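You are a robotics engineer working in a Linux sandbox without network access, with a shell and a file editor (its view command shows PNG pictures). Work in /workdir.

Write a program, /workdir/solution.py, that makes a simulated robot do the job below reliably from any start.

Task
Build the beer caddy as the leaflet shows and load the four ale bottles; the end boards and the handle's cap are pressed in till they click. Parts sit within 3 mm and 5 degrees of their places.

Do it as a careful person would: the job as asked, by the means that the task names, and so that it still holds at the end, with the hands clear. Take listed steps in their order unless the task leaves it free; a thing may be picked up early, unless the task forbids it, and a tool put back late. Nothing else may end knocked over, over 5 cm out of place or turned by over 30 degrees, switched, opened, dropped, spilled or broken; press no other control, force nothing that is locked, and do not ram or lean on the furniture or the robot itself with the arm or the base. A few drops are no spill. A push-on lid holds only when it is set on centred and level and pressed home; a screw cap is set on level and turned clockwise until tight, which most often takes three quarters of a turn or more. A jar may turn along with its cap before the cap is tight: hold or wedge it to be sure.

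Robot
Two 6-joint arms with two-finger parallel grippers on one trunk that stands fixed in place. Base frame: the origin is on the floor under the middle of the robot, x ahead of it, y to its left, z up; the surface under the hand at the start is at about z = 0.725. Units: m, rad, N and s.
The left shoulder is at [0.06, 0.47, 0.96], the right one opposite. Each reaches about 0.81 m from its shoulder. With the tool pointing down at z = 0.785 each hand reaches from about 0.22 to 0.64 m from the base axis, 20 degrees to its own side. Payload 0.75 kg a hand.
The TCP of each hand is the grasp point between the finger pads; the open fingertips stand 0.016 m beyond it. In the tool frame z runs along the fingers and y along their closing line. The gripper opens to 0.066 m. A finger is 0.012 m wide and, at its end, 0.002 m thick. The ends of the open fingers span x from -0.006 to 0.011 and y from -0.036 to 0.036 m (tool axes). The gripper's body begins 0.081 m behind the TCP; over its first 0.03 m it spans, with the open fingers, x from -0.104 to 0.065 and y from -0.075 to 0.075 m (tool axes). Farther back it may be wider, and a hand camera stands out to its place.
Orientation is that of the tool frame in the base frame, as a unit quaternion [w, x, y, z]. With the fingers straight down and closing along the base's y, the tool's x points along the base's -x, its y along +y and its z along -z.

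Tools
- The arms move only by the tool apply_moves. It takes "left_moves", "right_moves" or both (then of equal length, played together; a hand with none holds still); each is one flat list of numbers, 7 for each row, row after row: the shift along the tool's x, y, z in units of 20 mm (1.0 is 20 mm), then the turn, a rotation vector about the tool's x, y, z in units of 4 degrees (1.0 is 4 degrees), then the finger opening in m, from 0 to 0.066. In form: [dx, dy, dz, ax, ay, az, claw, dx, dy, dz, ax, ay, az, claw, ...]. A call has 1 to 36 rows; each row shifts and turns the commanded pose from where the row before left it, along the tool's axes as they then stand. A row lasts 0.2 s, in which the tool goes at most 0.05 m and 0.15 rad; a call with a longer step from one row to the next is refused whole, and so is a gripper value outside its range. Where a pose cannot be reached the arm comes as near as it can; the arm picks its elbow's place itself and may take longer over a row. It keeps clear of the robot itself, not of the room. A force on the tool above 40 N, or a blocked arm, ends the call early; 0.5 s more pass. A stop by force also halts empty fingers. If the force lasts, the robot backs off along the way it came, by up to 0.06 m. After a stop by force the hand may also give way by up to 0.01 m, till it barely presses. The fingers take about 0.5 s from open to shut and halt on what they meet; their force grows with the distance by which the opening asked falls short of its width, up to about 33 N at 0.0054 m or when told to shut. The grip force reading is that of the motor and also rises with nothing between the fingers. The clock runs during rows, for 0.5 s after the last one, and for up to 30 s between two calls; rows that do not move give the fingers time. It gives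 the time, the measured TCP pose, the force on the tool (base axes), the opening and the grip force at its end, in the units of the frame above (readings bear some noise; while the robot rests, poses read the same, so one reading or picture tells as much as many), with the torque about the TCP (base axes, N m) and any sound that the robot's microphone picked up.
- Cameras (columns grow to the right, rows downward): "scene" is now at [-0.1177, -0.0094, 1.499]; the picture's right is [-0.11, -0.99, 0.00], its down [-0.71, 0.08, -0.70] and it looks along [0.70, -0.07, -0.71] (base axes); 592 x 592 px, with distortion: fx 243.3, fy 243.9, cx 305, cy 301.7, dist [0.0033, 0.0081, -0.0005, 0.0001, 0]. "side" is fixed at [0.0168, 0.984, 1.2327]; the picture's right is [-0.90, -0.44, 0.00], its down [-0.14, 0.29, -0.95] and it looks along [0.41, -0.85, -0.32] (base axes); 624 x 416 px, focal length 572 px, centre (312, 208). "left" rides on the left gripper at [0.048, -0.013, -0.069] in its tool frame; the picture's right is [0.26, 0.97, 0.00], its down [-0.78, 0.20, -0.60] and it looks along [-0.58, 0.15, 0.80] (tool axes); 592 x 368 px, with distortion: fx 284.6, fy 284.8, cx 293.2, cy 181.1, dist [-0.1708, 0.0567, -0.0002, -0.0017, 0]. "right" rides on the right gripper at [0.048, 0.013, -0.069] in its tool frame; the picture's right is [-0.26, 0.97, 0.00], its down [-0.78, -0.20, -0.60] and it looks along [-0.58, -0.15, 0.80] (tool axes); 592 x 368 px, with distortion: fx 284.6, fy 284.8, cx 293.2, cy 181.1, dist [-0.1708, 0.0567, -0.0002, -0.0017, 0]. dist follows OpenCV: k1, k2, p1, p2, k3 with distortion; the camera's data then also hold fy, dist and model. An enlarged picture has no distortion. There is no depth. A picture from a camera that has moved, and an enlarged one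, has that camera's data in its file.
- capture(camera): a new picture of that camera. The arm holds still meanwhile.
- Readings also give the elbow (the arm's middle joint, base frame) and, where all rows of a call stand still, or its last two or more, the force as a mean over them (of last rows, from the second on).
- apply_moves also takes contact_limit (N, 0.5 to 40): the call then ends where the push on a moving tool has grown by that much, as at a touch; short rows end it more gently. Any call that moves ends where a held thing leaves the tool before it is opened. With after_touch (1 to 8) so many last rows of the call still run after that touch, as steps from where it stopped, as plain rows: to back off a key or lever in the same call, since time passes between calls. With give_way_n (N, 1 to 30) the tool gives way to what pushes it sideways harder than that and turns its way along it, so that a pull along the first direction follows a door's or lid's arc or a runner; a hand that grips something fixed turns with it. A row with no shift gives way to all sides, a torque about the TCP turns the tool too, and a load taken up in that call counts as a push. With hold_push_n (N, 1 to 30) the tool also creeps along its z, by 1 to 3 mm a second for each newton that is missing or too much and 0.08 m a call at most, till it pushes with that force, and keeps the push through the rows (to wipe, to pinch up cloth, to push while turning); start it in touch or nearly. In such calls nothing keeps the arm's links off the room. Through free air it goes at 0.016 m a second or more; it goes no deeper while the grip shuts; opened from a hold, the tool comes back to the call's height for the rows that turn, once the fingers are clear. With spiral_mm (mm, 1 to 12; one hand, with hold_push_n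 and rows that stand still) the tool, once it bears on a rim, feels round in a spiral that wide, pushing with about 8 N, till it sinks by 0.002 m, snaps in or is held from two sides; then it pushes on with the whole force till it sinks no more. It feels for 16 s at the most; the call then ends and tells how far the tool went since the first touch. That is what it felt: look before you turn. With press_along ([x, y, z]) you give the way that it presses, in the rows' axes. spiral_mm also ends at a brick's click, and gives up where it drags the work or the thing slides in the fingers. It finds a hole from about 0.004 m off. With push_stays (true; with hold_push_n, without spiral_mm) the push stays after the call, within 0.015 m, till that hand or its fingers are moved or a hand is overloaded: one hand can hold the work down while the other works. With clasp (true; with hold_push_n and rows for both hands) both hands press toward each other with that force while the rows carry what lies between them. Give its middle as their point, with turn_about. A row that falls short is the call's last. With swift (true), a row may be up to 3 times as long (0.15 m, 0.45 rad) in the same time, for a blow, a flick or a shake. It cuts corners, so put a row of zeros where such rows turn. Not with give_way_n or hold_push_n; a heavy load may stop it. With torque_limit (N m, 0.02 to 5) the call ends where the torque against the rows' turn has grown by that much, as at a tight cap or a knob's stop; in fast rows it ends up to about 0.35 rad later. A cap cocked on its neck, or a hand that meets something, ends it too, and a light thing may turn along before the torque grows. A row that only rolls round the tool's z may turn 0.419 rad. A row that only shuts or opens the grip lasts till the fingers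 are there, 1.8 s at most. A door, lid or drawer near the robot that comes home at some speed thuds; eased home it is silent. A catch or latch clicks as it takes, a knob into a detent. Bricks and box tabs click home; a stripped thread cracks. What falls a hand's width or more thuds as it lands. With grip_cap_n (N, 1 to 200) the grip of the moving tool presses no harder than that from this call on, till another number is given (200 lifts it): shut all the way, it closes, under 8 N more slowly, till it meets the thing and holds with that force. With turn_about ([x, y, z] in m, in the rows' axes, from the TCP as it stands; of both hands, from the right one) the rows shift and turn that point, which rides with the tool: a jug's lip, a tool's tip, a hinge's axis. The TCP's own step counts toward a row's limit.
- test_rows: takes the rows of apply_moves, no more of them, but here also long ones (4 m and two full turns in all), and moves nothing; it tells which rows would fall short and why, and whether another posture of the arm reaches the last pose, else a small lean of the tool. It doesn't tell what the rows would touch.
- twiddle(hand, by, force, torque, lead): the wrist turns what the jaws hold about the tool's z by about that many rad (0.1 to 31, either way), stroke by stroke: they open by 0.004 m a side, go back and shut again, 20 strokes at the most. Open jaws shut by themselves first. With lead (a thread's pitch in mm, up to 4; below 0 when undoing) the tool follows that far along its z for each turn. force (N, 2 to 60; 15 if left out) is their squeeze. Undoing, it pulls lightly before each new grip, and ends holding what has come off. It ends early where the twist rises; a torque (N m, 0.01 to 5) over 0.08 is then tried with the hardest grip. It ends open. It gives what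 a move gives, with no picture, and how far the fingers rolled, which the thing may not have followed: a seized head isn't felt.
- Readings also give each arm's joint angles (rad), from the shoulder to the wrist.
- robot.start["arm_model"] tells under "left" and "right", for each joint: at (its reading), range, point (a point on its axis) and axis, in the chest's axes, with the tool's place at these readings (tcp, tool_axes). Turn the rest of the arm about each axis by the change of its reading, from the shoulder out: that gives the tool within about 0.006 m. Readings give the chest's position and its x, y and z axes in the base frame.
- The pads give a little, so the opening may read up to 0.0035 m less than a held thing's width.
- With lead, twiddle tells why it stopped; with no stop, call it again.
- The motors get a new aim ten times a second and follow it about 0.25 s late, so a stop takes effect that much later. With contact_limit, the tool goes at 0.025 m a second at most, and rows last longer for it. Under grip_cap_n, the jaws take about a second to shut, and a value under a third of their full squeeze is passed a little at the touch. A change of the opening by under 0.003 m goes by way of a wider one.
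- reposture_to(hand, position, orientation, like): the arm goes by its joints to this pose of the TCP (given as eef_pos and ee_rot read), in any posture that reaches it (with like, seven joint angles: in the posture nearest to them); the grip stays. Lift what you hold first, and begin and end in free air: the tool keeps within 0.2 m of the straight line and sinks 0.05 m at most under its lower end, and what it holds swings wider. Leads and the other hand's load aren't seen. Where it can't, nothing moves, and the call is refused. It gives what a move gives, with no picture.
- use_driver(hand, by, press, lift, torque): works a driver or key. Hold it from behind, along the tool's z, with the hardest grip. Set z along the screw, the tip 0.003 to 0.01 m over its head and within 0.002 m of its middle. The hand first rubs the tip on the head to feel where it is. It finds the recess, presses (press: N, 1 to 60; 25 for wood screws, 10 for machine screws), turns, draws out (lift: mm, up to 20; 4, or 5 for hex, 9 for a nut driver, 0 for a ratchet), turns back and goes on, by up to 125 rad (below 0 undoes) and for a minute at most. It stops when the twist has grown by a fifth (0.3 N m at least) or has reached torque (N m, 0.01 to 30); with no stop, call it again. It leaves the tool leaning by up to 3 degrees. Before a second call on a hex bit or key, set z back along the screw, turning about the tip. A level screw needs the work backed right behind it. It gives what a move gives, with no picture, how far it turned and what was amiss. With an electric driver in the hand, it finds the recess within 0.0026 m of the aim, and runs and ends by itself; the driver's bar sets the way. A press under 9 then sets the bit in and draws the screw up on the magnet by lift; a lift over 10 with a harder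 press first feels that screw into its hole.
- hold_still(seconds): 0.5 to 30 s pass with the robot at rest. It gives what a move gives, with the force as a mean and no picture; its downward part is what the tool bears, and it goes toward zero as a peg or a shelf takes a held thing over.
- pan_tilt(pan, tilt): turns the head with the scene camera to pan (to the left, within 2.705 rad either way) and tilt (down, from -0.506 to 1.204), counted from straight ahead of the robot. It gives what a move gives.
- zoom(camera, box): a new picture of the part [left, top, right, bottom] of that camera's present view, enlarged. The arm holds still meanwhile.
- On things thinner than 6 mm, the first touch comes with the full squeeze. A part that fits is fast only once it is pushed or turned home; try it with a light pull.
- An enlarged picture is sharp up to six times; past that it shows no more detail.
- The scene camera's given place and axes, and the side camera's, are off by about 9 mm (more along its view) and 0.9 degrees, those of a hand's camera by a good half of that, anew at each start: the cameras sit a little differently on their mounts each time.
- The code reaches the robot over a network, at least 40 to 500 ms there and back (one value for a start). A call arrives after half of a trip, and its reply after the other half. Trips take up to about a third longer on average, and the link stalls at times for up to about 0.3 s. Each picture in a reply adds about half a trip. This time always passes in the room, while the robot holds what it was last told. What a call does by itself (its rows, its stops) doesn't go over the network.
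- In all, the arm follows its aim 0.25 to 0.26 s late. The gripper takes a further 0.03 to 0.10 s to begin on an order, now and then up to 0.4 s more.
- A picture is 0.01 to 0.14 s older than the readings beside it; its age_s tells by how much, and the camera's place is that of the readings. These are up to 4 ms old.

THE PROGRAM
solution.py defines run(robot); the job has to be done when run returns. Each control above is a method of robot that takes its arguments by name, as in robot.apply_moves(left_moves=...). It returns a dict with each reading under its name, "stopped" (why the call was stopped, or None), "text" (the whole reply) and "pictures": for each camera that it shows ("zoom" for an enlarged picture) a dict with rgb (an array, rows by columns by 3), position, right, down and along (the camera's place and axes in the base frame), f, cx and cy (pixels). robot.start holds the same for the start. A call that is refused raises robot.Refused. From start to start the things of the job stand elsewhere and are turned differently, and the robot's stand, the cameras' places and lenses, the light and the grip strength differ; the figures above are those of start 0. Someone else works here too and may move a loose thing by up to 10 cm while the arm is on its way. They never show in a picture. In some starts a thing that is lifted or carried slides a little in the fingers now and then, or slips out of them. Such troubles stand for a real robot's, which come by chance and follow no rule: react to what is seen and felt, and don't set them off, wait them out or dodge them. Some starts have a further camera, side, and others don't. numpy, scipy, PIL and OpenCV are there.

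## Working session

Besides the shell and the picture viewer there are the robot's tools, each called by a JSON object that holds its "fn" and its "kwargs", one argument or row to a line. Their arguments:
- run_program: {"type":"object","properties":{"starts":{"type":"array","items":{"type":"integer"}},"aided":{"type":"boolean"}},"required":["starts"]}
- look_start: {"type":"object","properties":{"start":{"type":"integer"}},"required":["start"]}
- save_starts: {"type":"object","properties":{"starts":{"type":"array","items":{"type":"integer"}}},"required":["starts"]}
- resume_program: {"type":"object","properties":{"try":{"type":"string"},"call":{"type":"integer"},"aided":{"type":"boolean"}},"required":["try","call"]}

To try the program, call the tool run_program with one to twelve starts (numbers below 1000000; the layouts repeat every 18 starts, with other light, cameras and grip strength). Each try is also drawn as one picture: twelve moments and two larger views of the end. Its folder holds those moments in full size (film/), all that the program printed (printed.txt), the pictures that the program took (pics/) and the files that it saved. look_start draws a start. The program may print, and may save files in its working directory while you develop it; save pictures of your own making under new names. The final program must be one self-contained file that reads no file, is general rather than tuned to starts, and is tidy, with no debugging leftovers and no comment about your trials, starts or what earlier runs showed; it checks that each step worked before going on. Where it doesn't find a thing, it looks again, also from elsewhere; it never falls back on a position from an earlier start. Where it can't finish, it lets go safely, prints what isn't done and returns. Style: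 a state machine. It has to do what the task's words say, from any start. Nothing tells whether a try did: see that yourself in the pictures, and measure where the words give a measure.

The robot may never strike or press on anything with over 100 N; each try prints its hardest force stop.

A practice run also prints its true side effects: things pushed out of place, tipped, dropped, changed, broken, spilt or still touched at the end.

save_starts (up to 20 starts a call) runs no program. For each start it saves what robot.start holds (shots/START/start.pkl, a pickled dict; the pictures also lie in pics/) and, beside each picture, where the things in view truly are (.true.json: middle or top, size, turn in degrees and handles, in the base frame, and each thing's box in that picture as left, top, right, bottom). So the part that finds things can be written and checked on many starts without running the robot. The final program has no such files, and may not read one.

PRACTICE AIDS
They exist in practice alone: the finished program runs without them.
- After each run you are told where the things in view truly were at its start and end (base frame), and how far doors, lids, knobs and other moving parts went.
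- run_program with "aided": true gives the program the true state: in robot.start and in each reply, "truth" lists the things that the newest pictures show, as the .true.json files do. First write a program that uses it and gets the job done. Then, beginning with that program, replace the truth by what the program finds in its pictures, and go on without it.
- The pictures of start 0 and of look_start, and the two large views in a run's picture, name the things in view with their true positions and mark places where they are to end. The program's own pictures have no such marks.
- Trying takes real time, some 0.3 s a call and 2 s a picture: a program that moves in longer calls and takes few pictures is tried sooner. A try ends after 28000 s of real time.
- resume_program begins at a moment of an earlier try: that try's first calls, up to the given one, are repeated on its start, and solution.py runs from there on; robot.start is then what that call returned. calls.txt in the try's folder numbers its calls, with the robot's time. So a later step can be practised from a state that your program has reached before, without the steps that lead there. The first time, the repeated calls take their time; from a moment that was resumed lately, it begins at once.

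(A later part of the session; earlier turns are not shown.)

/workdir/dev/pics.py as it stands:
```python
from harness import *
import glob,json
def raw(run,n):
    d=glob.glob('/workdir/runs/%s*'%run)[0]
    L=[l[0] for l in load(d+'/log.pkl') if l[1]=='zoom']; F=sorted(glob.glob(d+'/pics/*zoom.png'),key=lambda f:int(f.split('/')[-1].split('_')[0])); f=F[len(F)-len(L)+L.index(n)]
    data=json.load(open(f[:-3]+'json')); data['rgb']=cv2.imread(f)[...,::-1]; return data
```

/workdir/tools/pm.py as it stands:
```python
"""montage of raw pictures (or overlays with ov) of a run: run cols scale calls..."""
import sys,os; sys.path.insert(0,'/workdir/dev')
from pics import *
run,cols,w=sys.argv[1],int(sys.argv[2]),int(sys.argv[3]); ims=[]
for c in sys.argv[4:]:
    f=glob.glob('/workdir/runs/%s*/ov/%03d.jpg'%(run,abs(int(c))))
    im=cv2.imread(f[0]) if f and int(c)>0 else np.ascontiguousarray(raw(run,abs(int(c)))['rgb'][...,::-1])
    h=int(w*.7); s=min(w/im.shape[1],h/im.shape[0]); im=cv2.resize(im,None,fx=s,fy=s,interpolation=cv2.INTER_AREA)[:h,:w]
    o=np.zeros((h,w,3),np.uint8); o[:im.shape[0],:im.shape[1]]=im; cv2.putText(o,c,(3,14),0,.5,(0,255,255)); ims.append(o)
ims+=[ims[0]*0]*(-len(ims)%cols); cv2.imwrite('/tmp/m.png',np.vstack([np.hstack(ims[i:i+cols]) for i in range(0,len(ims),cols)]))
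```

{"fn": "run_program", "kwargs": {
  "starts": [137,138,139,141,142,143,148,152,158,151,147,149],
  "aided": true
}}

```text
start 137: the program ran to its end; ended at 1418 s after 652 calls; force stops 0; side effects: none; picture: runs/049_start137/film.png
truly, at the start (base frame, m): caddy base middle [0.515, 0.065, 0.736], turned -90.0 degrees; caddy slat middle [0.43, 0.295, 0.753], turned -87.0 degrees; caddy slat middle [0.475, 0.298, 0.753], turned -87.0 degrees; caddy handle middle [0.376, 0.287, 0.751], turned 3.0 degrees; ale bottle middle [0.401, -0.096, 0.828], turned 81.0 degrees; ale bottle middle [0.565, -0.191, 0.828], turned -89.0 degrees; ale bottle middle [0.57, -0.088, 0.828], turned 78.0 degrees; ale bottle middle [0.42, -0.239, 0.828], turned -75.0 degrees; caddy end board middle [0.522, 0.3, 0.837], turned 3.0 degrees; caddy end board middle [0.572, 0.303, 0.837], turned 3.0 degrees; handle end cap middle [0.469, -0.108, 0.734], turned -173.0 degrees; mill hopper middle [0.44, -0.325, 0.752], turned -90.0 degrees; parts rack middle [0.47, 0.297, 0.745], turned -87.0 degrees; mill spindle middle [0.565, -0.33, 0.791], turned -90.0 degrees; spindle rest middle [0.565, -0.33, 0.733], turned -90.0 degrees; mill drawer middle [0.428, -0.42, 0.746], turned -90.0 degrees
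truly, at the end (base frame, m): caddy base middle [0.412, 0.046, 0.736], turned -90.0 degrees; caddy slat middle [0.491, 0.045, 0.807], turned -90.0 degrees; caddy slat middle [0.333, 0.047, 0.807], turned -90.0 degrees; caddy handle middle [0.412, 0.047, 0.918], turned -1.0 degrees; ale bottle middle [0.452, 0.01, 0.836], turned 125.0 degrees; ale bottle middle [0.37, 0.01, 0.836], turned -75.0 degrees; ale bottle middle [0.37, 0.081, 0.836], turned 93.0 degrees; ale bottle middle [0.454, 0.08, 0.836], turned 30.0 degrees; caddy end board middle [0.412, -0.036, 0.838], turned 90.0 degrees; caddy end board middle [0.413, 0.128, 0.838], turned 90.0 degrees; handle end cap middle [0.412, -0.053, 0.918], turned 0.0 degrees; mill hopper middle [0.44, -0.325, 0.752], turned -90.0 degrees; mill drawer middle [0.428, -0.42, 0.746], turned -90.0 degrees; whole butter stick middle [0.39, 0.5, 0.747], turned -90.0 degrees; mill spindle middle [0.565, -0.33, 0.791], turned -90.0 degrees; parts rack middle [0.47, 0.297, 0.745], turned -87.0 degrees
DONE 11

start 138: the program ran to its end; ended at 1600 s after 673 calls; force stops 0; side effects: none; picture: runs/049_start138/film.png
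truly, at the start (base frame, m): caddy base middle [0.477, -0.053, 0.736], turned -94.0 degrees; caddy slat middle [0.382, 0.191, 0.753], turned -86.0 degrees; caddy slat middle [0.427, 0.194, 0.753], turned -86.0 degrees; caddy handle middle [0.327, 0.182, 0.751], turned 4.0 degrees; ale bottle middle [0.489, -0.211, 0.828], turned 178.0 degrees; ale bottle middle [0.368, -0.239, 0.828], turned -167.0 degrees; ale bottle middle [0.309, -0.114, 0.828], turned 149.0 degrees; ale bottle middle [0.582, -0.345, 0.828], turned -163.0 degrees; caddy end board middle [0.474, 0.197, 0.837], turned 4.0 degrees; caddy end board middle [0.524, 0.2, 0.837], turned 4.0 degrees; handle end cap middle [0.353, -0.327, 0.734], turned -139.0 degrees; parts rack middle [0.422, 0.193, 0.745], turned -86.0 degrees; mill hopper middle [0.39, -0.425, 0.752], turned -90.0 degrees; mill spindle middle [0.515, -0.43, 0.791], turned -90.0 degrees; whole butter stick middle [0.34, 0.4, 0.747], turned -90.0 degrees; steel mixing bowl middle [0.75, -0.22, 1.112], turned 90.0 degrees
truly, at the end (base frame, m): caddy base middle [0.36, -0.028, 0.736], turned -90.0 degrees; caddy slat middle [0.439, -0.028, 0.807], turned -90.0 degrees; caddy slat middle [0.281, -0.028, 0.807], turned -90.0 degrees; caddy handle middle [0.36, -0.028, 0.918], turned 0.0 degrees; ale bottle middle [0.4, 0.007, 0.836], turned -152.0 degrees; ale bottle middle [0.318, 0.006, 0.836], turned -92.0 degrees; ale bottle middle [0.401, -0.065, 0.836], turned 134.0 degrees; ale bottle middle [0.318, -0.064, 0.836], turned -135.0 degrees; caddy end board middle [0.36, -0.11, 0.838], turned -90.0 degrees; caddy end board middle [0.36, 0.054, 0.838], turned 90.0 degrees; handle end cap middle [0.36, -0.128, 0.918], turned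 -180.0 degrees; whole butter stick middle [0.34, 0.4, 0.747], turned -90.0 degrees; mill hopper middle [0.39, -0.425, 0.752], turned -90.0 degrees; mill spindle middle [0.515, -0.43, 0.791], turned -90.0 degrees; butter board middle [0.34, 0.445, 0.728], turned -90.0 degrees; microwave dish middle [0.44, 0.445, 0.748], turned -90.0 degrees
DONE 11

start 139: the program ran to its end; ended at 1316 s after 612 calls; force stops 0; side effects: none; picture: runs/049_start139/film.png
truly, at the start (base frame, m): caddy base middle [0.483, -0.089, 0.736], turned -91.0 degrees; caddy slat middle [0.447, 0.15, 0.753], turned -90.0 degrees; caddy slat middle [0.492, 0.15, 0.753], turned -90.0 degrees; caddy handle middle [0.392, 0.145, 0.751], turned 0.0 degrees; ale bottle middle [0.46, -0.272, 0.828], turned -5.0 degrees; ale bottle middle [0.438, -0.362, 0.828], turned -123.0 degrees; ale bottle middle [0.564, -0.258, 0.828], turned -57.0 degrees; ale bottle middle [0.611, -0.395, 0.828], turned -89.0 degrees; caddy end board middle [0.539, 0.15, 0.837], turned 0.0 degrees; caddy end board middle [0.589, 0.15, 0.837], turned 0.0 degrees; handle end cap middle [0.341, -0.033, 0.734], turned -72.0 degrees; parts rack middle [0.487, 0.15, 0.745], turned -90.0 degrees; whole butter stick middle [0.39, 0.35, 0.747], turned -90.0 degrees; butter board middle [0.39, 0.395, 0.728], turned -90.0 degrees; mill hopper middle [0.44, -0.475, 0.752], turned -90.0 degrees; microwave dish middle [0.49, 0.395, 0.748], turned -90.0 degrees
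truly, at the end (base frame, m): caddy base middle [0.412, -0.076, 0.736], turned -90.0 degrees; caddy slat middle [0.492, -0.076, 0.807], turned -90.0 degrees; caddy slat middle [0.334, -0.076, 0.807], turned -90.0 degrees; caddy handle middle [0.413, -0.076, 0.918], turned 0.0 degrees; ale bottle middle [0.452, -0.04, 0.836], turned 40.0 degrees; ale bottle middle [0.453, -0.112, 0.836], turned -108.0 degrees; ale bottle middle [0.37, -0.041, 0.836], turned -29.0 degrees; ale bottle middle [0.37, -0.111, 0.836], turned -60.0 degrees; caddy end board middle [0.413, -0.158, 0.838], turned -90.0 degrees; caddy end board middle [0.412, 0.006, 0.838], turned 90.0 degrees; handle end cap middle [0.413, -0.176, 0.918], turned 0.0 degrees; whole butter stick middle [0.39, 0.35, 0.747], turned -90.0 degrees; half butter stick middle [0.39, 0.472, 0.747], turned -90.0 degrees; mill hopper middle [0.44, -0.475, 0.752], turned -90.0 degrees; butter board middle [0.39, 0.395, 0.728], turned -90.0 degrees; microwave dish middle [0.49, 0.395, 0.748], turned -90.0 degrees
DONE 11

start 141: the program ran to its end; ended at 1563 s after 665 calls; force stops 0; side effects: none; picture: runs/049_start141/film.png
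truly, at the start (base frame, m): caddy base middle [0.529, 0.062, 0.736], turned -92.0 degrees; caddy slat middle [0.444, 0.294, 0.753], turned -89.0 degrees; caddy slat middle [0.489, 0.295, 0.753], turned -89.0 degrees; caddy handle middle [0.389, 0.287, 0.751], turned 1.0 degrees; ale bottle middle [0.453, -0.203, 0.828], turned 158.0 degrees; ale bottle middle [0.363, 0.056, 0.828], turned 55.0 degrees; ale bottle middle [0.511, -0.106, 0.828], turned -47.0 degrees; ale bottle middle [0.602, -0.245, 0.828], turned -6.0 degrees; caddy end board middle [0.536, 0.296, 0.837], turned 1.0 degrees; caddy end board middle [0.586, 0.298, 0.837], turned 1.0 degrees; handle end cap middle [0.396, -0.033, 0.734], turned 82.0 degrees; parts rack middle [0.484, 0.295, 0.745], turned -89.0 degrees; mill hopper middle [0.44, -0.325, 0.752], turned -90.0 degrees; whole butter stick middle [0.39, 0.5, 0.747], turned -90.0 degrees; mill spindle middle [0.565, -0.33, 0.791], turned -90.0 degrees; mill drawer middle [0.428, -0.42, 0.746], turned -90.0 degrees
truly, at the end (base frame, m): caddy base middle [0.41, 0.051, 0.736], turned -90.0 degrees; caddy slat middle [0.488, 0.051, 0.807], turned -91.0 degrees; caddy slat middle [0.331, 0.052, 0.807], turned -90.0 degrees; caddy handle middle [0.41, 0.052, 0.918], turned 0.0 degrees; ale bottle middle [0.45, 0.085, 0.836], turned -112.0 degrees; ale bottle middle [0.369, 0.087, 0.836], turned 39.0 degrees; ale bottle middle [0.449, 0.015, 0.836], turned -18.0 degrees; ale bottle middle [0.369, 0.016, 0.836], turned 13.0 degrees; caddy end board middle [0.409, -0.031, 0.838], turned 89.0 degrees; caddy end board middle [0.41, 0.133, 0.838], turned 90.0 degrees; handle end cap middle [0.409, -0.048, 0.918], turned 179.0 degrees;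 mill hopper middle [0.44, -0.325, 0.752], turned -90.0 degrees; mill drawer middle [0.428, -0.42, 0.746], turned -90.0 degrees; whole butter stick middle [0.39, 0.5, 0.747], turned -90.0 degrees; mill spindle middle [0.565, -0.33, 0.791], turned -90.0 degrees; butter board middle [0.39, 0.545, 0.728], turned -90.0 degrees
DONE 11

start 142: the program ran to its end; ended at 1589 s after 691 calls; force stops 0; side effects: none; picture: runs/049_start142/film.png
truly, at the start (base frame, m): caddy base middle [0.515, 0.115, 0.736], turned -90.0 degrees; caddy slat middle [0.446, 0.359, 0.753], turned -92.0 degrees; caddy slat middle [0.491, 0.358, 0.753], turned -92.0 degrees; caddy handle middle [0.391, 0.355, 0.751], turned -2.0 degrees; ale bottle middle [0.39, -0.179, 0.828], turned -5.0 degrees; ale bottle middle [0.506, -0.066, 0.828], turned 99.0 degrees; ale bottle middle [0.371, 0.167, 0.828], turned 177.0 degrees; ale bottle middle [0.403, -0.088, 0.828], turned 175.0 degrees; caddy end board middle [0.538, 0.356, 0.837], turned -2.0 degrees; caddy end board middle [0.588, 0.355, 0.837], turned -2.0 degrees; handle end cap middle [0.363, 0.016, 0.734], turned -145.0 degrees; mill hopper middle [0.44, -0.275, 0.752], turned -90.0 degrees; parts rack middle [0.486, 0.358, 0.745], turned -92.0 degrees; mill spindle middle [0.565, -0.28, 0.791], turned -90.0 degrees; side plate middle [0.765, 0.5, 1.06], turned 90.0 degrees; whole butter stick middle [0.39, 0.55, 0.747], turned -90.0 degrees
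truly, at the end (base frame, m): caddy base middle [0.41, 0.106, 0.736], turned -91.0 degrees; caddy slat middle [0.489, 0.104, 0.807], turned -91.0 degrees; caddy slat middle [0.332, 0.107, 0.807], turned -91.0 degrees; caddy handle middle [0.41, 0.107, 0.918], turned -1.0 degrees; ale bottle middle [0.451, 0.141, 0.836], turned 99.0 degrees; ale bottle middle [0.369, 0.142, 0.836], turned 127.0 degrees; ale bottle middle [0.369, 0.07, 0.836], turned 160.0 degrees; ale bottle middle [0.45, 0.069, 0.836], turned -126.0 degrees; caddy end board middle [0.409, 0.024, 0.838], turned -91.0 degrees; caddy end board middle [0.411, 0.188, 0.838], turned 89.0 degrees; handle end cap middle [0.409, 0.007, 0.918], turned 179.0 degrees; mill drawer middle [0.428, -0.37, 0.746], turned -90.0 degrees; mill hopper middle [0.44, -0.275, 0.752], turned -90.0 degrees; whole butter stick middle [0.39, 0.55, 0.747], turned -90.0 degrees; parts rack middle [0.494, 0.355, 0.745], turned -90.0 degrees; mill spindle middle [0.565, -0.28, 0.791], turned -90.0 degrees
DONE 11

start 143: the program ran to its end; ended at 610 s after 234 calls; force stops 0; side effects: caddy end is still touched; picture: runs/049_start143/film.png
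truly, at the start (base frame, m): caddy base middle [0.411, -0.049, 0.736], turned 85.0 degrees; caddy slat middle [0.341, 0.193, 0.753], turned -94.0 degrees; caddy slat middle [0.386, 0.189, 0.753], turned -94.0 degrees; caddy handle middle [0.286, 0.192, 0.751], turned -4.0 degrees; ale bottle middle [0.361, -0.212, 0.828], turned -97.0 degrees; ale bottle middle [0.299, -0.322, 0.828], turned 89.0 degrees; ale bottle middle [0.468, -0.224, 0.828], turned -75.0 degrees; ale bottle middle [0.471, -0.334, 0.828], turned -84.0 degrees; caddy end board middle [0.433, 0.186, 0.837], turned -4.0 degrees; caddy end board middle [0.483, 0.182, 0.837], turned -4.0 degrees; handle end cap middle [0.248, -0.029, 0.734], turned 56.0 degrees; parts rack middle [0.381, 0.19, 0.745], turned -94.0 degrees; whole butter stick middle [0.29, 0.4, 0.747], turned -90.0 degrees; leaflet middle [0.623, -0.068, 0.83], turned -89.0 degrees; steel mixing bowl middle [0.7, -0.22, 1.112], turned 90.0 degrees; mill hopper middle [0.34, -0.425, 0.752], turned -90.0 degrees
truly, at the end (base frame, m): caddy base middle [0.359, -0.101, 0.736], turned 113.0 degrees; caddy slat middle [0.307, -0.069, 0.775], turned -9.0 degrees; caddy slat middle [0.314, -0.025, 0.775], turned -9.0 degrees; caddy handle middle [0.296, -0.122, 0.773], turned 81.0 degrees; ale bottle middle [0.373, -0.235, 0.828], turned -111.0 degrees; ale bottle middle [0.299, -0.322, 0.828], turned 89.0 degrees; ale bottle middle [0.468, -0.224, 0.828], turned -75.0 degrees; ale bottle middle [0.471, -0.334, 0.828], turned -84.0 degrees; caddy end board middle [0.391, -0.176, 0.838], turned -67.0 degrees; caddy end board middle [0.348, 0.062, 0.862], turned 81.0 degrees; handle end cap middle [0.245, -0.22, 0.734], turned 130.0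 degrees; parts rack middle [0.313, -0.03, 0.767], turned -9.0 degrees; mill hopper middle [0.34, -0.425, 0.752], turned -90.0 degrees; leaflet middle [0.623, -0.068, 0.83], turned -89.0 degrees; mill spindle middle [0.465, -0.43, 0.791], turned -90.0 degrees; spindle rest middle [0.465, -0.43, 0.733], turned -90.0 degrees
RECOVER 2

start 148: the program ran to its end; ended at 1754 s after 740 calls; force stops 0; side effects: none; picture: runs/049_start148/film.png
truly, at the start (base frame, m): caddy base middle [0.413, 0.104, 0.736], turned -92.0 degrees; caddy slat middle [0.345, 0.343, 0.753], turned -88.0 degrees; caddy slat middle [0.39, 0.344, 0.753], turned -88.0 degrees; caddy handle middle [0.29, 0.336, 0.751], turned 2.0 degrees; ale bottle middle [0.364, -0.076, 0.828], turned -69.0 degrees; ale bottle middle [0.449, -0.171, 0.828], turned 153.0 degrees; ale bottle middle [0.459, -0.063, 0.828], turned -98.0 degrees; ale bottle middle [0.253, -0.228, 0.828], turned -80.0 degrees; caddy end board middle [0.437, 0.346, 0.837], turned 2.0 degrees; caddy end board middle [0.486, 0.347, 0.837], turned 2.0 degrees; handle end cap middle [0.268, -0.051, 0.734], turned -147.0 degrees; parts rack middle [0.385, 0.344, 0.745], turned -88.0 degrees; leaflet middle [0.631, 0.147, 0.83], turned -89.0 degrees; egg middle [0.657, 0.498, 1.076], turned 17.0 degrees; side plate middle [0.665, 0.5, 1.06], turned 90.0 degrees; mill hopper middle [0.34, -0.275, 0.752], turned -90.0 degrees
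truly, at the end (base frame, m): caddy base middle [0.343, 0.094, 0.736], turned -89.0 degrees; caddy slat middle [0.422, 0.095, 0.807], turned -89.0 degrees; caddy slat middle [0.264, 0.094, 0.807], turned -89.0 degrees; caddy handle middle [0.343, 0.095, 0.918], turned 1.0 degrees; ale bottle middle [0.382, 0.131, 0.836], turned 21.0 degrees; ale bottle middle [0.3, 0.13, 0.836], turned -147.0 degrees; ale bottle middle [0.302, 0.057, 0.836], turned -83.0 degrees; ale bottle middle [0.385, 0.058, 0.836], turned 11.0 degrees; caddy end board middle [0.344, 0.012, 0.838], turned -89.0 degrees; caddy end board middle [0.342, 0.176, 0.838], turned -89.0 degrees; handle end cap middle [0.344, -0.005, 0.918], turned 1.0 degrees; mill drawer middle [0.328, -0.37, 0.746], turned -90.0 degrees; mill spindle middle [0.465, -0.28, 0.791], turned -90.0 degrees; egg middle [0.657, 0.498, 1.076], turned 17.0 degrees; parts rack middle [0.385, 0.344, 0.745], turned -88.0 degrees; side plate middle [0.665, 0.5, 1.06], turned 90.0 degrees
DONE 11

start 152: the program ran to its end; ended at 1573 s after 662 calls; force stops 0; side effects: none; picture: runs/049_start152/film.png
truly, at the start (base frame, m): caddy base middle [0.469, -0.107, 0.736], turned -91.0 degrees; caddy slat middle [0.399, 0.146, 0.753], turned -93.0 degrees; caddy slat middle [0.444, 0.143, 0.753], turned -93.0 degrees; caddy handle middle [0.344, 0.143, 0.751], turned -3.0 degrees; ale bottle middle [0.534, -0.302, 0.828], turned 65.0 degrees; ale bottle middle [0.44, -0.368, 0.828], turned -74.0 degrees; ale bottle middle [0.334, -0.266, 0.828], turned 92.0 degrees; ale bottle middle [0.311, -0.149, 0.828], turned -67.0 degrees; caddy end board middle [0.491, 0.14, 0.837], turned -3.0 degrees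; caddy end board middle [0.541, 0.137, 0.837], turned -3.0 degrees; handle end cap middle [0.445, -0.259, 0.734], turned -45.0 degrees; parts rack middle [0.439, 0.143, 0.745], turned -93.0 degrees; mill spindle middle [0.515, -0.48, 0.791], turned -90.0 degrees; mill hopper middle [0.39, -0.475, 0.752], turned -90.0 degrees; spindle rest middle [0.515, -0.48, 0.733], turned -90.0 degrees; steel mixing bowl middle [0.75, -0.27, 1.112], turned 90.0 degrees
truly, at the end (base frame, m): caddy base middle [0.354, -0.078, 0.736], turned -89.0 degrees; caddy slat middle [0.432, -0.077, 0.807], turned -89.0 degrees; caddy slat middle [0.275, -0.079, 0.807], turned -89.0 degrees; caddy handle middle [0.354, -0.078, 0.918], turned 1.0 degrees; ale bottle middle [0.312, -0.113, 0.836], turned 111.0 degrees; ale bottle middle [0.394, -0.112, 0.836], turned -30.0 degrees; ale bottle middle [0.312, -0.045, 0.836], turned 136.0 degrees; ale bottle middle [0.393, -0.042, 0.836], turned -33.0 degrees; caddy end board middle [0.355, -0.16, 0.838], turned -89.0 degrees; caddy end board middle [0.352, 0.004, 0.838], turned -89.0 degrees; handle end cap middle [0.355, -0.178, 0.918], turned -179.0 degrees; mill hopper middle [0.39, -0.475, 0.752], turned -90.0 degrees; whole butter stick middle [0.34, 0.35, 0.747], turned -90.0 degrees; mill spindle middle [0.515, -0.48, 0.791], turned -90.0 degrees; half butter stick middle [0.34, 0.472, 0.747], turned -90.0 degrees; butter board middle [0.34, 0.395, 0.728], turned -90.0 degrees
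DONE 11

start 158: the program ran to its end; ended at 1705 s after 736 calls; force stops 0; side effects: none; picture: runs/049_start158/film.png
truly, at the start (base frame, m): caddy base middle [0.563, -0.087, 0.736], turned -91.0 degrees; caddy slat middle [0.479, 0.146, 0.753], turned -95.0 degrees; caddy slat middle [0.523, 0.142, 0.753], turned -95.0 degrees; caddy handle middle [0.423, 0.145, 0.751], turned -5.0 degrees; ale bottle middle [0.51, -0.246, 0.828], turned 161.0 degrees; ale bottle middle [0.445, -0.347, 0.828], turned 6.0 degrees; ale bottle middle [0.607, -0.264, 0.828], turned -73.0 degrees; ale bottle middle [0.638, -0.386, 0.828], turned 7.0 degrees; caddy end board middle [0.57, 0.138, 0.837], turned -5.0 degrees; caddy end board middle [0.62, 0.134, 0.837], turned -5.0 degrees; handle end cap middle [0.424, -0.042, 0.734], turned -113.0 degrees; parts rack middle [0.518, 0.143, 0.745], turned -95.0 degrees; mill drawer middle [0.478, -0.57, 0.746], turned -90.0 degrees; whole butter stick middle [0.44, 0.35, 0.747], turned -90.0 degrees; salt mill base middle [0.6, -0.695, 0.766], turned -90.0 degrees; butter board middle [0.44, 0.395, 0.728], turned -90.0 degrees
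truly, at the end (base frame, m): caddy base middle [0.461, -0.078, 0.736], turned -91.0 degrees; caddy slat middle [0.541, -0.08, 0.807], turned -91.0 degrees; caddy slat middle [0.383, -0.077, 0.807], turned -91.0 degrees; caddy handle middle [0.462, -0.078, 0.918], turned 179.0 degrees; ale bottle middle [0.42, -0.042, 0.836], turned 70.0 degrees; ale bottle middle [0.502, -0.045, 0.836], turned 91.0 degrees; ale bottle middle [0.501, -0.115, 0.836], turned -59.0 degrees; ale bottle middle [0.419, -0.114, 0.836], turned 8.0 degrees; caddy end board middle [0.46, -0.16, 0.838], turned -91.0 degrees; caddy end board middle [0.463, 0.004, 0.838], turned 89.0 degrees; handle end cap middle [0.46, -0.178, 0.918], turned -1.0 degrees; whole butter stick middle [0.44, 0.35, 0.747], turned -90.0 degrees; half butter stick middle [0.44, 0.472, 0.747], turned -90.0 degrees; butter board middle [0.44, 0.395, 0.728], turned -90.0 degrees; mill hopper middle [0.49, -0.475, 0.752], turned -90.0 degrees; microwave dish middle [0.54, 0.395, 0.748], turned -90.0 degrees
DONE 11

start 151: the program ran to its end; ended at 1536 s after 615 calls; force stops 0; side effects: none; picture: runs/049_start151/film.png
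truly, at the start (base frame, m): caddy base middle [0.513, -0.034, 0.736], turned -91.0 degrees; caddy slat middle [0.458, 0.198, 0.753], turned -89.0 degrees; caddy slat middle [0.503, 0.198, 0.753], turned -89.0 degrees; caddy handle middle [0.403, 0.191, 0.751], turned 1.0 degrees; ale bottle middle [0.391, -0.219, 0.828], turned 72.0 degrees; ale bottle middle [0.479, -0.319, 0.828], turned -75.0 degrees; ale bottle middle [0.549, -0.206, 0.828], turned 41.0 degrees; ale bottle middle [0.599, -0.333, 0.828], turned -80.0 degrees; caddy end board middle [0.55, 0.199, 0.837], turned 1.0 degrees; caddy end board middle [0.6, 0.2, 0.837], turned 1.0 degrees; handle end cap middle [0.472, -0.182, 0.734], turned 79.0 degrees; salt mill base middle [0.55, -0.645, 0.766], turned -90.0 degrees; mill drawer middle [0.428, -0.52, 0.746], turned -90.0 degrees; mill hopper middle [0.44, -0.425, 0.752], turned -90.0 degrees; parts rack middle [0.498, 0.198, 0.745], turned -89.0 degrees; burr ring middle [0.565, -0.525, 0.735], turned -90.0 degrees
truly, at the end (base frame, m): caddy base middle [0.411, -0.025, 0.736], turned -91.0 degrees; caddy slat middle [0.489, -0.026, 0.807], turned -91.0 degrees; caddy slat middle [0.332, -0.024, 0.807], turned -91.0 degrees; caddy handle middle [0.411, -0.024, 0.918], turned -1.0 degrees; ale bottle middle [0.369, 0.01, 0.836], turned 116.0 degrees; ale bottle middle [0.451, 0.01, 0.836], turned -1.0 degrees; ale bottle middle [0.451, -0.06, 0.836], turned 55.0 degrees; ale bottle middle [0.368, -0.059, 0.836], turned -66.0 degrees; caddy end board middle [0.409, -0.107, 0.838], turned -91.0 degrees; caddy end board middle [0.412, 0.057, 0.838], turned 90.0 degrees; handle end cap middle [0.409, -0.125, 0.918], turned -1.0 degrees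; whole butter stick middle [0.39, 0.4, 0.747], turned -90.0 degrees; mill hopper middle [0.44, -0.425, 0.752], turned -90.0 degrees; butter board middle [0.39, 0.445, 0.728], turned -90.0 degrees; half butter stick middle [0.39, 0.522, 0.747], turned -90.0 degrees; mill drawer middle [0.428, -0.52, 0.746], turned -90.0 degrees
DONE 11

start 147: the program ran to its end; ended at 993 s after 472 calls; force stops 0; side effects: caddy handle is still touched; picture: runs/049_start147/film.png
truly, at the start (base frame, m): caddy base middle [0.448, 0.015, 0.736], turned -84.0 degrees; caddy slat middle [0.414, 0.254, 0.753], turned -90.0 degrees; caddy slat middle [0.459, 0.253, 0.753], turned -90.0 degrees; caddy handle middle [0.359, 0.249, 0.751], turned 0.0 degrees; ale bottle middle [0.431, -0.189, 0.828], turned -144.0 degrees; ale bottle middle [0.378, -0.288, 0.828], turned 157.0 degrees; ale bottle middle [0.515, -0.294, 0.828], turned 174.0 degrees; ale bottle middle [0.315, -0.154, 0.828], turned -143.0 degrees; caddy end board middle [0.506, 0.253, 0.837], turned 0.0 degrees; caddy end board middle [0.556, 0.253, 0.837], turned 0.0 degrees; handle end cap middle [0.294, -0.305, 0.734], turned -7.0 degrees; parts rack middle [0.454, 0.253, 0.745], turned -90.0 degrees; leaflet middle [0.681, -0.012, 0.829], turned -91.0 degrees; mill hopper middle [0.39, -0.375, 0.752], turned -90.0 degrees; whole butter stick middle [0.34, 0.45, 0.747], turned -90.0 degrees
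truly, at the end (base frame, m): caddy base middle [0.505, 0.123, 0.757], turned -107.0 degrees; caddy slat middle [0.576, 0.086, 0.826], turned -107.0 degrees; caddy slat middle [0.426, 0.131, 0.827], turned -107.0 degrees; caddy handle middle [0.533, 0.204, 0.955], turned -18.0 degrees; ale bottle middle [0.431, -0.19, 0.828], turned -144.0 degrees; ale bottle middle [0.378, -0.288, 0.828], turned 157.0 degrees; ale bottle middle [0.515, -0.294, 0.828], turned 174.0 degrees; ale bottle middle [0.315, -0.154, 0.828], turned -143.0 degrees; caddy end board middle [0.476, 0.026, 0.84], turned 73.0 degrees; caddy end board middle [0.523, 0.179, 0.874], turned -107.0 degrees; handle end cap middle [0.294, -0.305, 0.734], turned -7.0 degrees; side plate middle [0.715, 0.4, 1.06], turned 90.0 degrees; egg middle [0.707, 0.398, 1.076], turned 17.0 degrees; parts rack middle [0.454, 0.254, 0.745], turned -90.0 degrees; leaflet middle [0.676, 0.52, 0.83], turned -90.0 degrees; microwave dish lid middle [0.545, 0.495, 0.737], turned -90.0 degrees
RECOVER 5

start 149: the program ran to its end; ended at 1398 s after 630 calls; force stops 0; side effects: none; picture: runs/049_start149/film.png
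truly, at the start (base frame, m): caddy base middle [0.476, 0.016, 0.736], turned -89.0 degrees; caddy slat middle [0.373, 0.239, 0.753], turned -90.0 degrees; caddy slat middle [0.418, 0.238, 0.753], turned -90.0 degrees; caddy handle middle [0.318, 0.234, 0.751], turned -1.0 degrees; ale bottle middle [0.313, -0.098, 0.828], turned -74.0 degrees; ale bottle middle [0.301, -0.283, 0.828], turned -144.0 degrees; ale bottle middle [0.525, -0.149, 0.828], turned 37.0 degrees; ale bottle middle [0.437, -0.202, 0.828], turned 90.0 degrees; caddy end board middle [0.465, 0.238, 0.837], turned 0.0 degrees; caddy end board middle [0.515, 0.237, 0.837], turned 0.0 degrees; handle end cap middle [0.341, -0.173, 0.734], turned -24.0 degrees; parts rack middle [0.413, 0.238, 0.745], turned -90.0 degrees; whole butter stick middle [0.34, 0.45, 0.747], turned -90.0 degrees; mill hopper middle [0.39, -0.375, 0.752], turned -90.0 degrees; mill spindle middle [0.515, -0.38, 0.791], turned -90.0 degrees; microwave dish middle [0.44, 0.495, 0.748], turned -90.0 degrees
truly, at the end (base frame, m): caddy base middle [0.361, 0.005, 0.736], turned -90.0 degrees; caddy slat middle [0.441, 0.005, 0.807], turned -90.0 degrees; caddy slat middle [0.282, 0.005, 0.807], turned -90.0 degrees; caddy handle middle [0.361, 0.006, 0.918], turned 0.0 degrees; ale bottle middle [0.321, -0.031, 0.836], turned -60.0 degrees; ale bottle middle [0.401, -0.031, 0.836], turned -114.0 degrees; ale bottle middle [0.319, 0.04, 0.836], turned 50.0 degrees; ale bottle middle [0.402, 0.039, 0.836], turned 148.0 degrees; caddy end board middle [0.362, -0.077, 0.838], turned 90.0 degrees; caddy end board middle [0.361, 0.087, 0.838], turned 90.0 degrees; handle end cap middle [0.362, -0.095, 0.918], turned -180.0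 degrees; mill hopper middle [0.39, -0.375, 0.752], turned -90.0 degrees; mill spindle middle [0.515, -0.38, 0.791], turned -90.0 degrees; whole butter stick middle [0.34, 0.45, 0.747], turned -90.0 degrees; mill drawer middle [0.378, -0.47, 0.746], turned -90.0 degrees; butter board middle [0.34, 0.495, 0.728], turned -90.0 degrees
DONE 11
```

```bash
cd /workdir && for d in runs/049_*; do echo "$d: $(grep -E '^[A-Z_]+:|pop' $d/log.txt | cut -c1-70 | tr '\n' '|')"; done; echo; awk '/GRASP call 1[5-9][0-9].*left end/,0' runs/049_start143/log.txt | cut -c1-170 | head -24; echo;  awk '/FIT call .*the handle/,0' runs/049_start147/log.txt | grep -v "^      see" | cut -c1-150 | head -60
```

```text
runs/049_start137: GRASP: stopped in row 12 (left hand): the held thing left the tool; th|
runs/049_start138: GRASP: stopped in row 10 (right hand): the held thing left the tool; t|   !! call 279 t 676.2 None {'heard': 'pop'}|
runs/049_start139: 
runs/049_start141: 
runs/049_start142: GRASP: the cap is no longer seen where it was|
runs/049_start143: GRASP: stopped in row 10 (right hand): the held thing left the tool; t|FIT: the caddy isn't seen where it was|RECOVER: the right arm has no place to look from|RECOVER: the right arm has no place to look from|RECOVER: the right arm has no place to look from|RECOVER: the right arm has no place to look from|
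runs/049_start147: FIT: the handle isn't seen where it was|FIT: the handle binds in the first hole|FIT: the caddy isn't seen where it was|FIT: the caddy isn't seen where it was|RECOVER: a base isn't found|
runs/049_start148: FIND_PARTS: a bottle isn't found|FIND_PARTS: a bottle isn't found|
runs/049_start149: 
runs/049_start151: 
runs/049_start152: 
runs/049_start158: CHECK: the bottle doesn't sit in its place|CHECK: the bottle doesn't sit in its place|

GRASP call 185 t 486 cpu 25 the left end board l[  2   0 120] z[-0.1 -0.7 -0.7][ 0.4  0.6  1.6  0.9  0.9 -1.9]
      see 189 left board ok 0.89/108/z2 moved 2.0 mm 0.3 deg
  grip left 191 0 -> 11.5
      see 193 left board NO 0.59/39/z2 0.54/54/z2 0.39/52/z2 moved 0.0 mm 0.0 deg
PLAN call 193 t 513 cpu 26 the left end board 
CARRY call 193 t 513 cpu 26 the left end board 
FIT call 195 t 526 cpu 26 the left end board 
      see 197 right base NO 0.24/587/z2 0.25/585/z3 0.26/583/z2 moved 0.0 mm 0.0 deg
      see 197 right board NO 0.35/287/z4 0.35/286/z3 0.50/340/z6 0.76/331/z5 moved 0.0 mm 0.0 deg
      see 198 left base NO 0.00/0/z0 0.00/0/z0 0.00/0/z0 moved 0.0 mm 0.0 deg
      see 198 left board NO 0.49/49/z4 0.48/54/z4 0.54/59/z3 moved 0.0 mm 0.0 deg
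      see 199 scene base NO 0.24/692/z2 0.26/702/z2 0.28/698/z3 moved 0.0 mm 0.0 deg
      see 199 scene board NO 0.18/333/z5 0.30/320/z3 0.25/323/z3 moved 0.0 mm 0.0 deg
FIT: the caddy isn't seen where it was
RECOVER call 199 t 530 cpu 28 the left end board 
      see 200 left board NO 0.52/58/z3 0.58/57/z3 0.46/56/z2 moved 0.0 mm 0.0 deg
      see 202 right board NO 0.31/338/z2 0.31/338/z3 0.34/310/z2 0.34/309/z2 moved 0.0 mm 0.0 deg
      see 204 right base NO 0.23/682/z2 0.23/672/z1 0.26/660/z3 moved 0.0 mm 0.0 deg
      see 206 right base NO 0.21/891/z3 0.22/878/z4 0.25/882/z3 moved 0.0 mm 0.0 deg
   spot 207 right base False [232,-96,32]0.31 [286,-60,30]0.28 [340,-54,30]0.25
   spot 208 scene base False [418,-60,43]0.28 [358,-84,41]0.30 [322,408,41]0.75
   spot 209 side base False [292,-84,40]0.32 [376,-90,39]0.32 [388,-90,39]0.33
   spot 211 right base False [340,-90,43]0.40 [394,-54,41]0.36 [340,-48,39]0.30
RECOVER: the right arm has no place to look from

FIT call 291 t 614 cpu 35 the handle 
  watch 295 off [  2.5 218.6  -1.9] rot [-0.1  0.2 -0.2] doubt [0.4 0.7 0.6] caddy [354.8   3.6] -1.1
  watch 301 off [  0.7 201.9  -5.6] rot [-5.8 -0.1  0.3] doubt [0.8 2.2 1. ] caddy [354.8   3.6] -1.1
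  watch 305 off [-18.  253.3   2.1] rot [-20.3  -0.4  -7.3] doubt [0.4 2.1 5.2] caddy [354.8   3.6] -1.1
  watch 310 off [-32.5 227.5   8.1] rot [-12.8  -1.    4.7] doubt [0.6 2.4 3.1] caddy [364.6 -28.5] -7.9
FIT: the handle isn't seen where it was
RECOVER call 315 t 657 cpu 41 the handle 
PLAN call 320 t 669 cpu 42 the handle 
CARRY call 320 t 669 cpu 42 the handle 
FIT call 322 t 678 cpu 42 the handle 
  watch 326 off [ -4.8 217.1  -8. ] rot [5.1 0.5 6.7] doubt [1.4 2.4 1.9] caddy [380.7 -38.8] -16.1
  watch 333 off [ -1.5 202.1  -6.3] rot [-3.6  0.3  2.6] doubt [1.5 2.1 2.6] caddy [382.4 -39.9] -16.7
  watch 337 off [ -0.6 199.3  -5.6] rot [-3.8  0.1  1.8] doubt [1.5 2.1 2.9] caddy [383.5 -39.8] -17.2
  watch 341 off [ -0.2 200.1  -4.9] rot [-4.6  0.1  1.4] doubt [1.3 1.7 2.7] caddy [384.7 -39.4] -17.7
  watch 345 off [  0.2 199.5  -5.4] rot [-5.   0.1  0.5] doubt [1.2 1.6 2.5] caddy [384.6 -39.5] -17.7
  watch 349 off [ -0.  183.3  -3.7] rot [-5.6  0.3  0.9] doubt [1.2 1.6 2.4] caddy [385.3 -39.4] -17.9
  hook 351 [0.01 0.   3.06] [0.01 0.   0.66]
  watch 354 off [ -0.4 179.1   0.6] rot [ 0.4 -0.1  1.2] doubt [0.9 1.2 1.7] caddy [386.5 -39.8] -18.5
  watch 359 off [  0.6 185.7   0.7] rot [-6.6  0.   1. ] doubt [1.1 1.4 1.7] caddy [387.1 -40.2] -18.9
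  hook 361 [-0.27  0.    2.72] [-0.27  0.    0.32]
  watch 364 off [  0.2 177.7   1.4] rot [ 0.1 -0.1 -0. ] doubt [0.9 1.1 1.5] caddy [388.  -40.7] -19.2
  watch 369 off [ -0.2 177.9   1.2] rot [ 0.2  0.1 -2.3] doubt [1.1 1.3 1.8] caddy [392.2 -37.6] -21.2
  hook 371 [-1.38  0.    0.91] [1.02 0.   0.91]
  watch 374 off [ -0.5 178.5   0.4] rot [-0.   0.   3.3] doubt [1.1 1.5 2.1] caddy [396.2 -38.2] -23.2
  watch 379 off [  0.7 187.1  -0.2] rot [-5.9  0.2  0.6] doubt [1.2 1.5 2. ] caddy [396.3 -38.3] -23.2
  hook 381 [-0.55  0.    2.23] [-0.55  0.   -0.17]
  watch 384 off [ -0.2 176.2   2.9] rot [-0.3  0.2  0.4] doubt [1.  1.2 1.7] caddy [397.  -38.9] -23.6
  watch 388 off [  0.4 177.1   1.7] rot [-0.1  0.2  0.5] doubt [0.9 1.2 1.6] caddy [397.3 -39.4] -23.8
  watch 393 off [ -0.6 177.6   1.3] rot [-0.7  0.2  4.6] doubt [0.8 1.2 1.6] caddy [400.1 -35.3] -22.9
  hook 395 [0.94 0.   0.39] [-1.46  0.    0.39]
  watch 398 off [  0.1 176.2   1.9] rot [0.1 0.2 0.1] doubt [1.1 1.4 1.9] caddy [399.9 -35.4] -22.8
  watch 402 off [  0.  176.1   2.3] rot [ 0.1 -0.   0.3] doubt [1.  1.3 1.8] caddy [400.2 -35.7] -23.0
  watch 406 off [ -2.1 166.7   1.3] rot [-0.1  0.   1. ] doubt [1.  1.3 1.6] caddy [397.1 -56.2] -24.1
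FIT: the handle binds in the first hole
RECOVER call 406 t 814 cpu 56 the handle 
   spot 416 right base [417. -15.] [412,-18,46]0.87 [406,-42,44]0.91 [436,-24,43]0.89
PLAN call 418 t 844 cpu 61 the handle 
CARRY call 418 t 844 cpu 61 the handle 
FIT call 421 t 862 cpu 62 the handle 
FIT: the caddy isn't seen where it was
RECOVER call 425 t 866 cpu 64 the handle 
   spot 433 right base False [448,12,43]0.53 [424,-36,39]0.53 [292,30,39]0.24
   spot 434 scene base False [418,-30,41]0.44 [406,-54,39]0.24 [430,-6,37]0.22
   spot 435 side base False [448,0,41]0.27 [466,-12,41]0.58 [472,12,38]0.40
   spot 438 right base [438.  25.] [388,-30,38]0.80 [430,-6,38]0.25 [376,-54,38]0.82
PLAN call 440 t 905 cpu 78 the handle 
CARRY call 440 t 905 cpu 78 the handle 
FIT call 442 t 916 cpu 78 the handle 
FIT: the caddy isn't seen where it was
RECOVER call 446 t 920 cpu 80 the handle 
   spot 454 right base False [334,12,35]0.22 [370,0,34]0.25 [484,6,33]0.21
   spot 455 scene base False [460,-12,39]0.18 [442,-42,38]0.34 [448,-66,37]0.33
   spot 456 side base False [526,24,36]0.32 [532,6,34]0.31 [490,12,34]0.35
   spot 458 right base False [316,12,36]0.25 [328,36,35]0.20 [472,18,35]0.21
   spot 460 right base False [436,24,31]0.00 [436,24,31]0.00 [460,24,31]0.00
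   spot 462 right base False [394,-24,37]0.28 [388,0,36]0.22 [448,-36,35]0.19
   spot 464 right base False [484,-30,36]0.19 [520,-60,35]0.24 [484,-54,35]0.33
   spot 466 right base False [430,-66,35]0.34 [406,-18,35]0.44 [424,30,35]0.26
   spot 468 right base False [388,12,39]0.26 [376,-12,37]0.15 [364,24,36]0.09
   spot 470 right base False [490,12,36]0.16 [478,-12,36]0.17 [412,-18,35]0.19
```

```bash
cd /workdir && awk '/GRASP call .*the handle/,0' runs/049_start147/log.txt | cut -c1-150 | head -34; python3 tools/pm.py 049_start147 3 480 293 299 303
```

```text
GRASP call 281 t 588 cpu 35 the handle l[ 0  4 -4] z[-0.  -0.2 -1. ][ 0.3  0.4  2.2  0.3  0.5 -1.6]
      see 286 left handle ok 0.94/266/z0 moved 0.2 mm 0.1 deg
  grip left 288 0 -> 28.3
      see 290 left handle ok 0.94/263/z0 moved 1.2 mm 0.2 deg
PLAN call 290 t 612 cpu 35 the handle 
CARRY call 290 t 612 cpu 35 the handle 
FIT call 291 t 614 cpu 35 the handle 
      see 293 right base ok 0.94/1289/z2 moved 0.5 mm 0.1 deg
      see 293 right handle ok 0.60/238/z2 0.60/251/z2 0.90/252/z1 moved 14.7 mm 9.3 deg
      see 294 left base NO 0.53/89/z2 0.52/95/z2 moved 0.0 mm 0.0 deg
      see 294 left handle ok 0.53/257/z2 0.77/261/z9 moved 14.2 mm 8.9 deg
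      see 295 side base ok 0.84/973/z3 0.84/973/z2 moved 0.8 mm 0.0 deg
      see 295 side handle ok 0.89/126/z1 moved 0.5 mm 0.1 deg
  watch 295 off [  2.5 218.6  -1.9] rot [-0.1  0.2 -0.2] doubt [0.4 0.7 0.6] caddy [354.8   3.6] -1.1
      see 299 right base ok 0.94/1339/z2 moved 0.3 mm 0.0 deg
      see 299 right handle ok 0.60/234/z1 0.60/229/z3 0.59/222/z2 0.79/219/z3 moved 40.2 mm 4.6 deg
      see 300 left base NO 0.53/222/z2 0.53/222/z1 moved 0.0 mm 0.0 deg
      see 300 left handle ok 0.79/262/z7 0.80/263/z7 moved 39.2 mm 3.8 deg
      see 301 side base ok 0.85/979/z1 moved 0.1 mm 0.0 deg
      see 301 side handle ok 0.72/136/z1 0.74/138/z1 moved 0.8 mm 0.5 deg
  watch 301 off [  0.7 201.9  -5.6] rot [-5.8 -0.1  0.3] doubt [0.8 2.2 1. ] caddy [354.8   3.6] -1.1
      see 303 right base ok 0.95/1335/z1 moved 0.1 mm 0.0 deg
      see 303 right handle ok 0.60/233/z1 0.61/229/z2 0.69/224/z2 0.77/246/z4 moved 49.7 mm 15.2 deg
      see 304 left base NO 0.52/251/z1 0.52/251/z1 moved 0.0 mm 0.0 deg
      see 304 left handle NO 0.28/156/z4 0.29/137/z6 moved 0.0 mm 0.0 deg
      see 305 side base ok 0.85/974/z1 moved 0.1 mm 0.0 deg
      see 305 side handle NO 0.23/194/z2 0.21/195/z2 moved 0.0 mm 0.0 deg
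  watch 305 off [-18.  253.3   2.1] rot [-20.3  -0.4  -7.3] doubt [0.4 2.1 5.2] caddy [354.8   3.6] -1.1
      see 308 right base ok 0.25/1329/z2 0.22/1295/z1 0.90/1089/z6 moved 33.7 mm 6.8 deg
      see 308 right handle ok 0.49/219/z2 0.65/244/z5 0.37/254/z5 0.37/247/z2 moved 5.3 mm 6.1 deg
      see 309 left base NO 0.42/216/z1 0.43/216/z1 moved 0.0 mm 0.0 deg
      see 309 left handle NO 0.38/149/z2 0.34/143/z3 moved 0.0 mm 0.0 deg
      see 310 side base ok 0.88/1047/z1 moved 0.3 mm 0.0 deg
      see 310 side handle NO 0.18/191/z4 0.19/194/z3 moved 0.0 mm 0.0 deg
```

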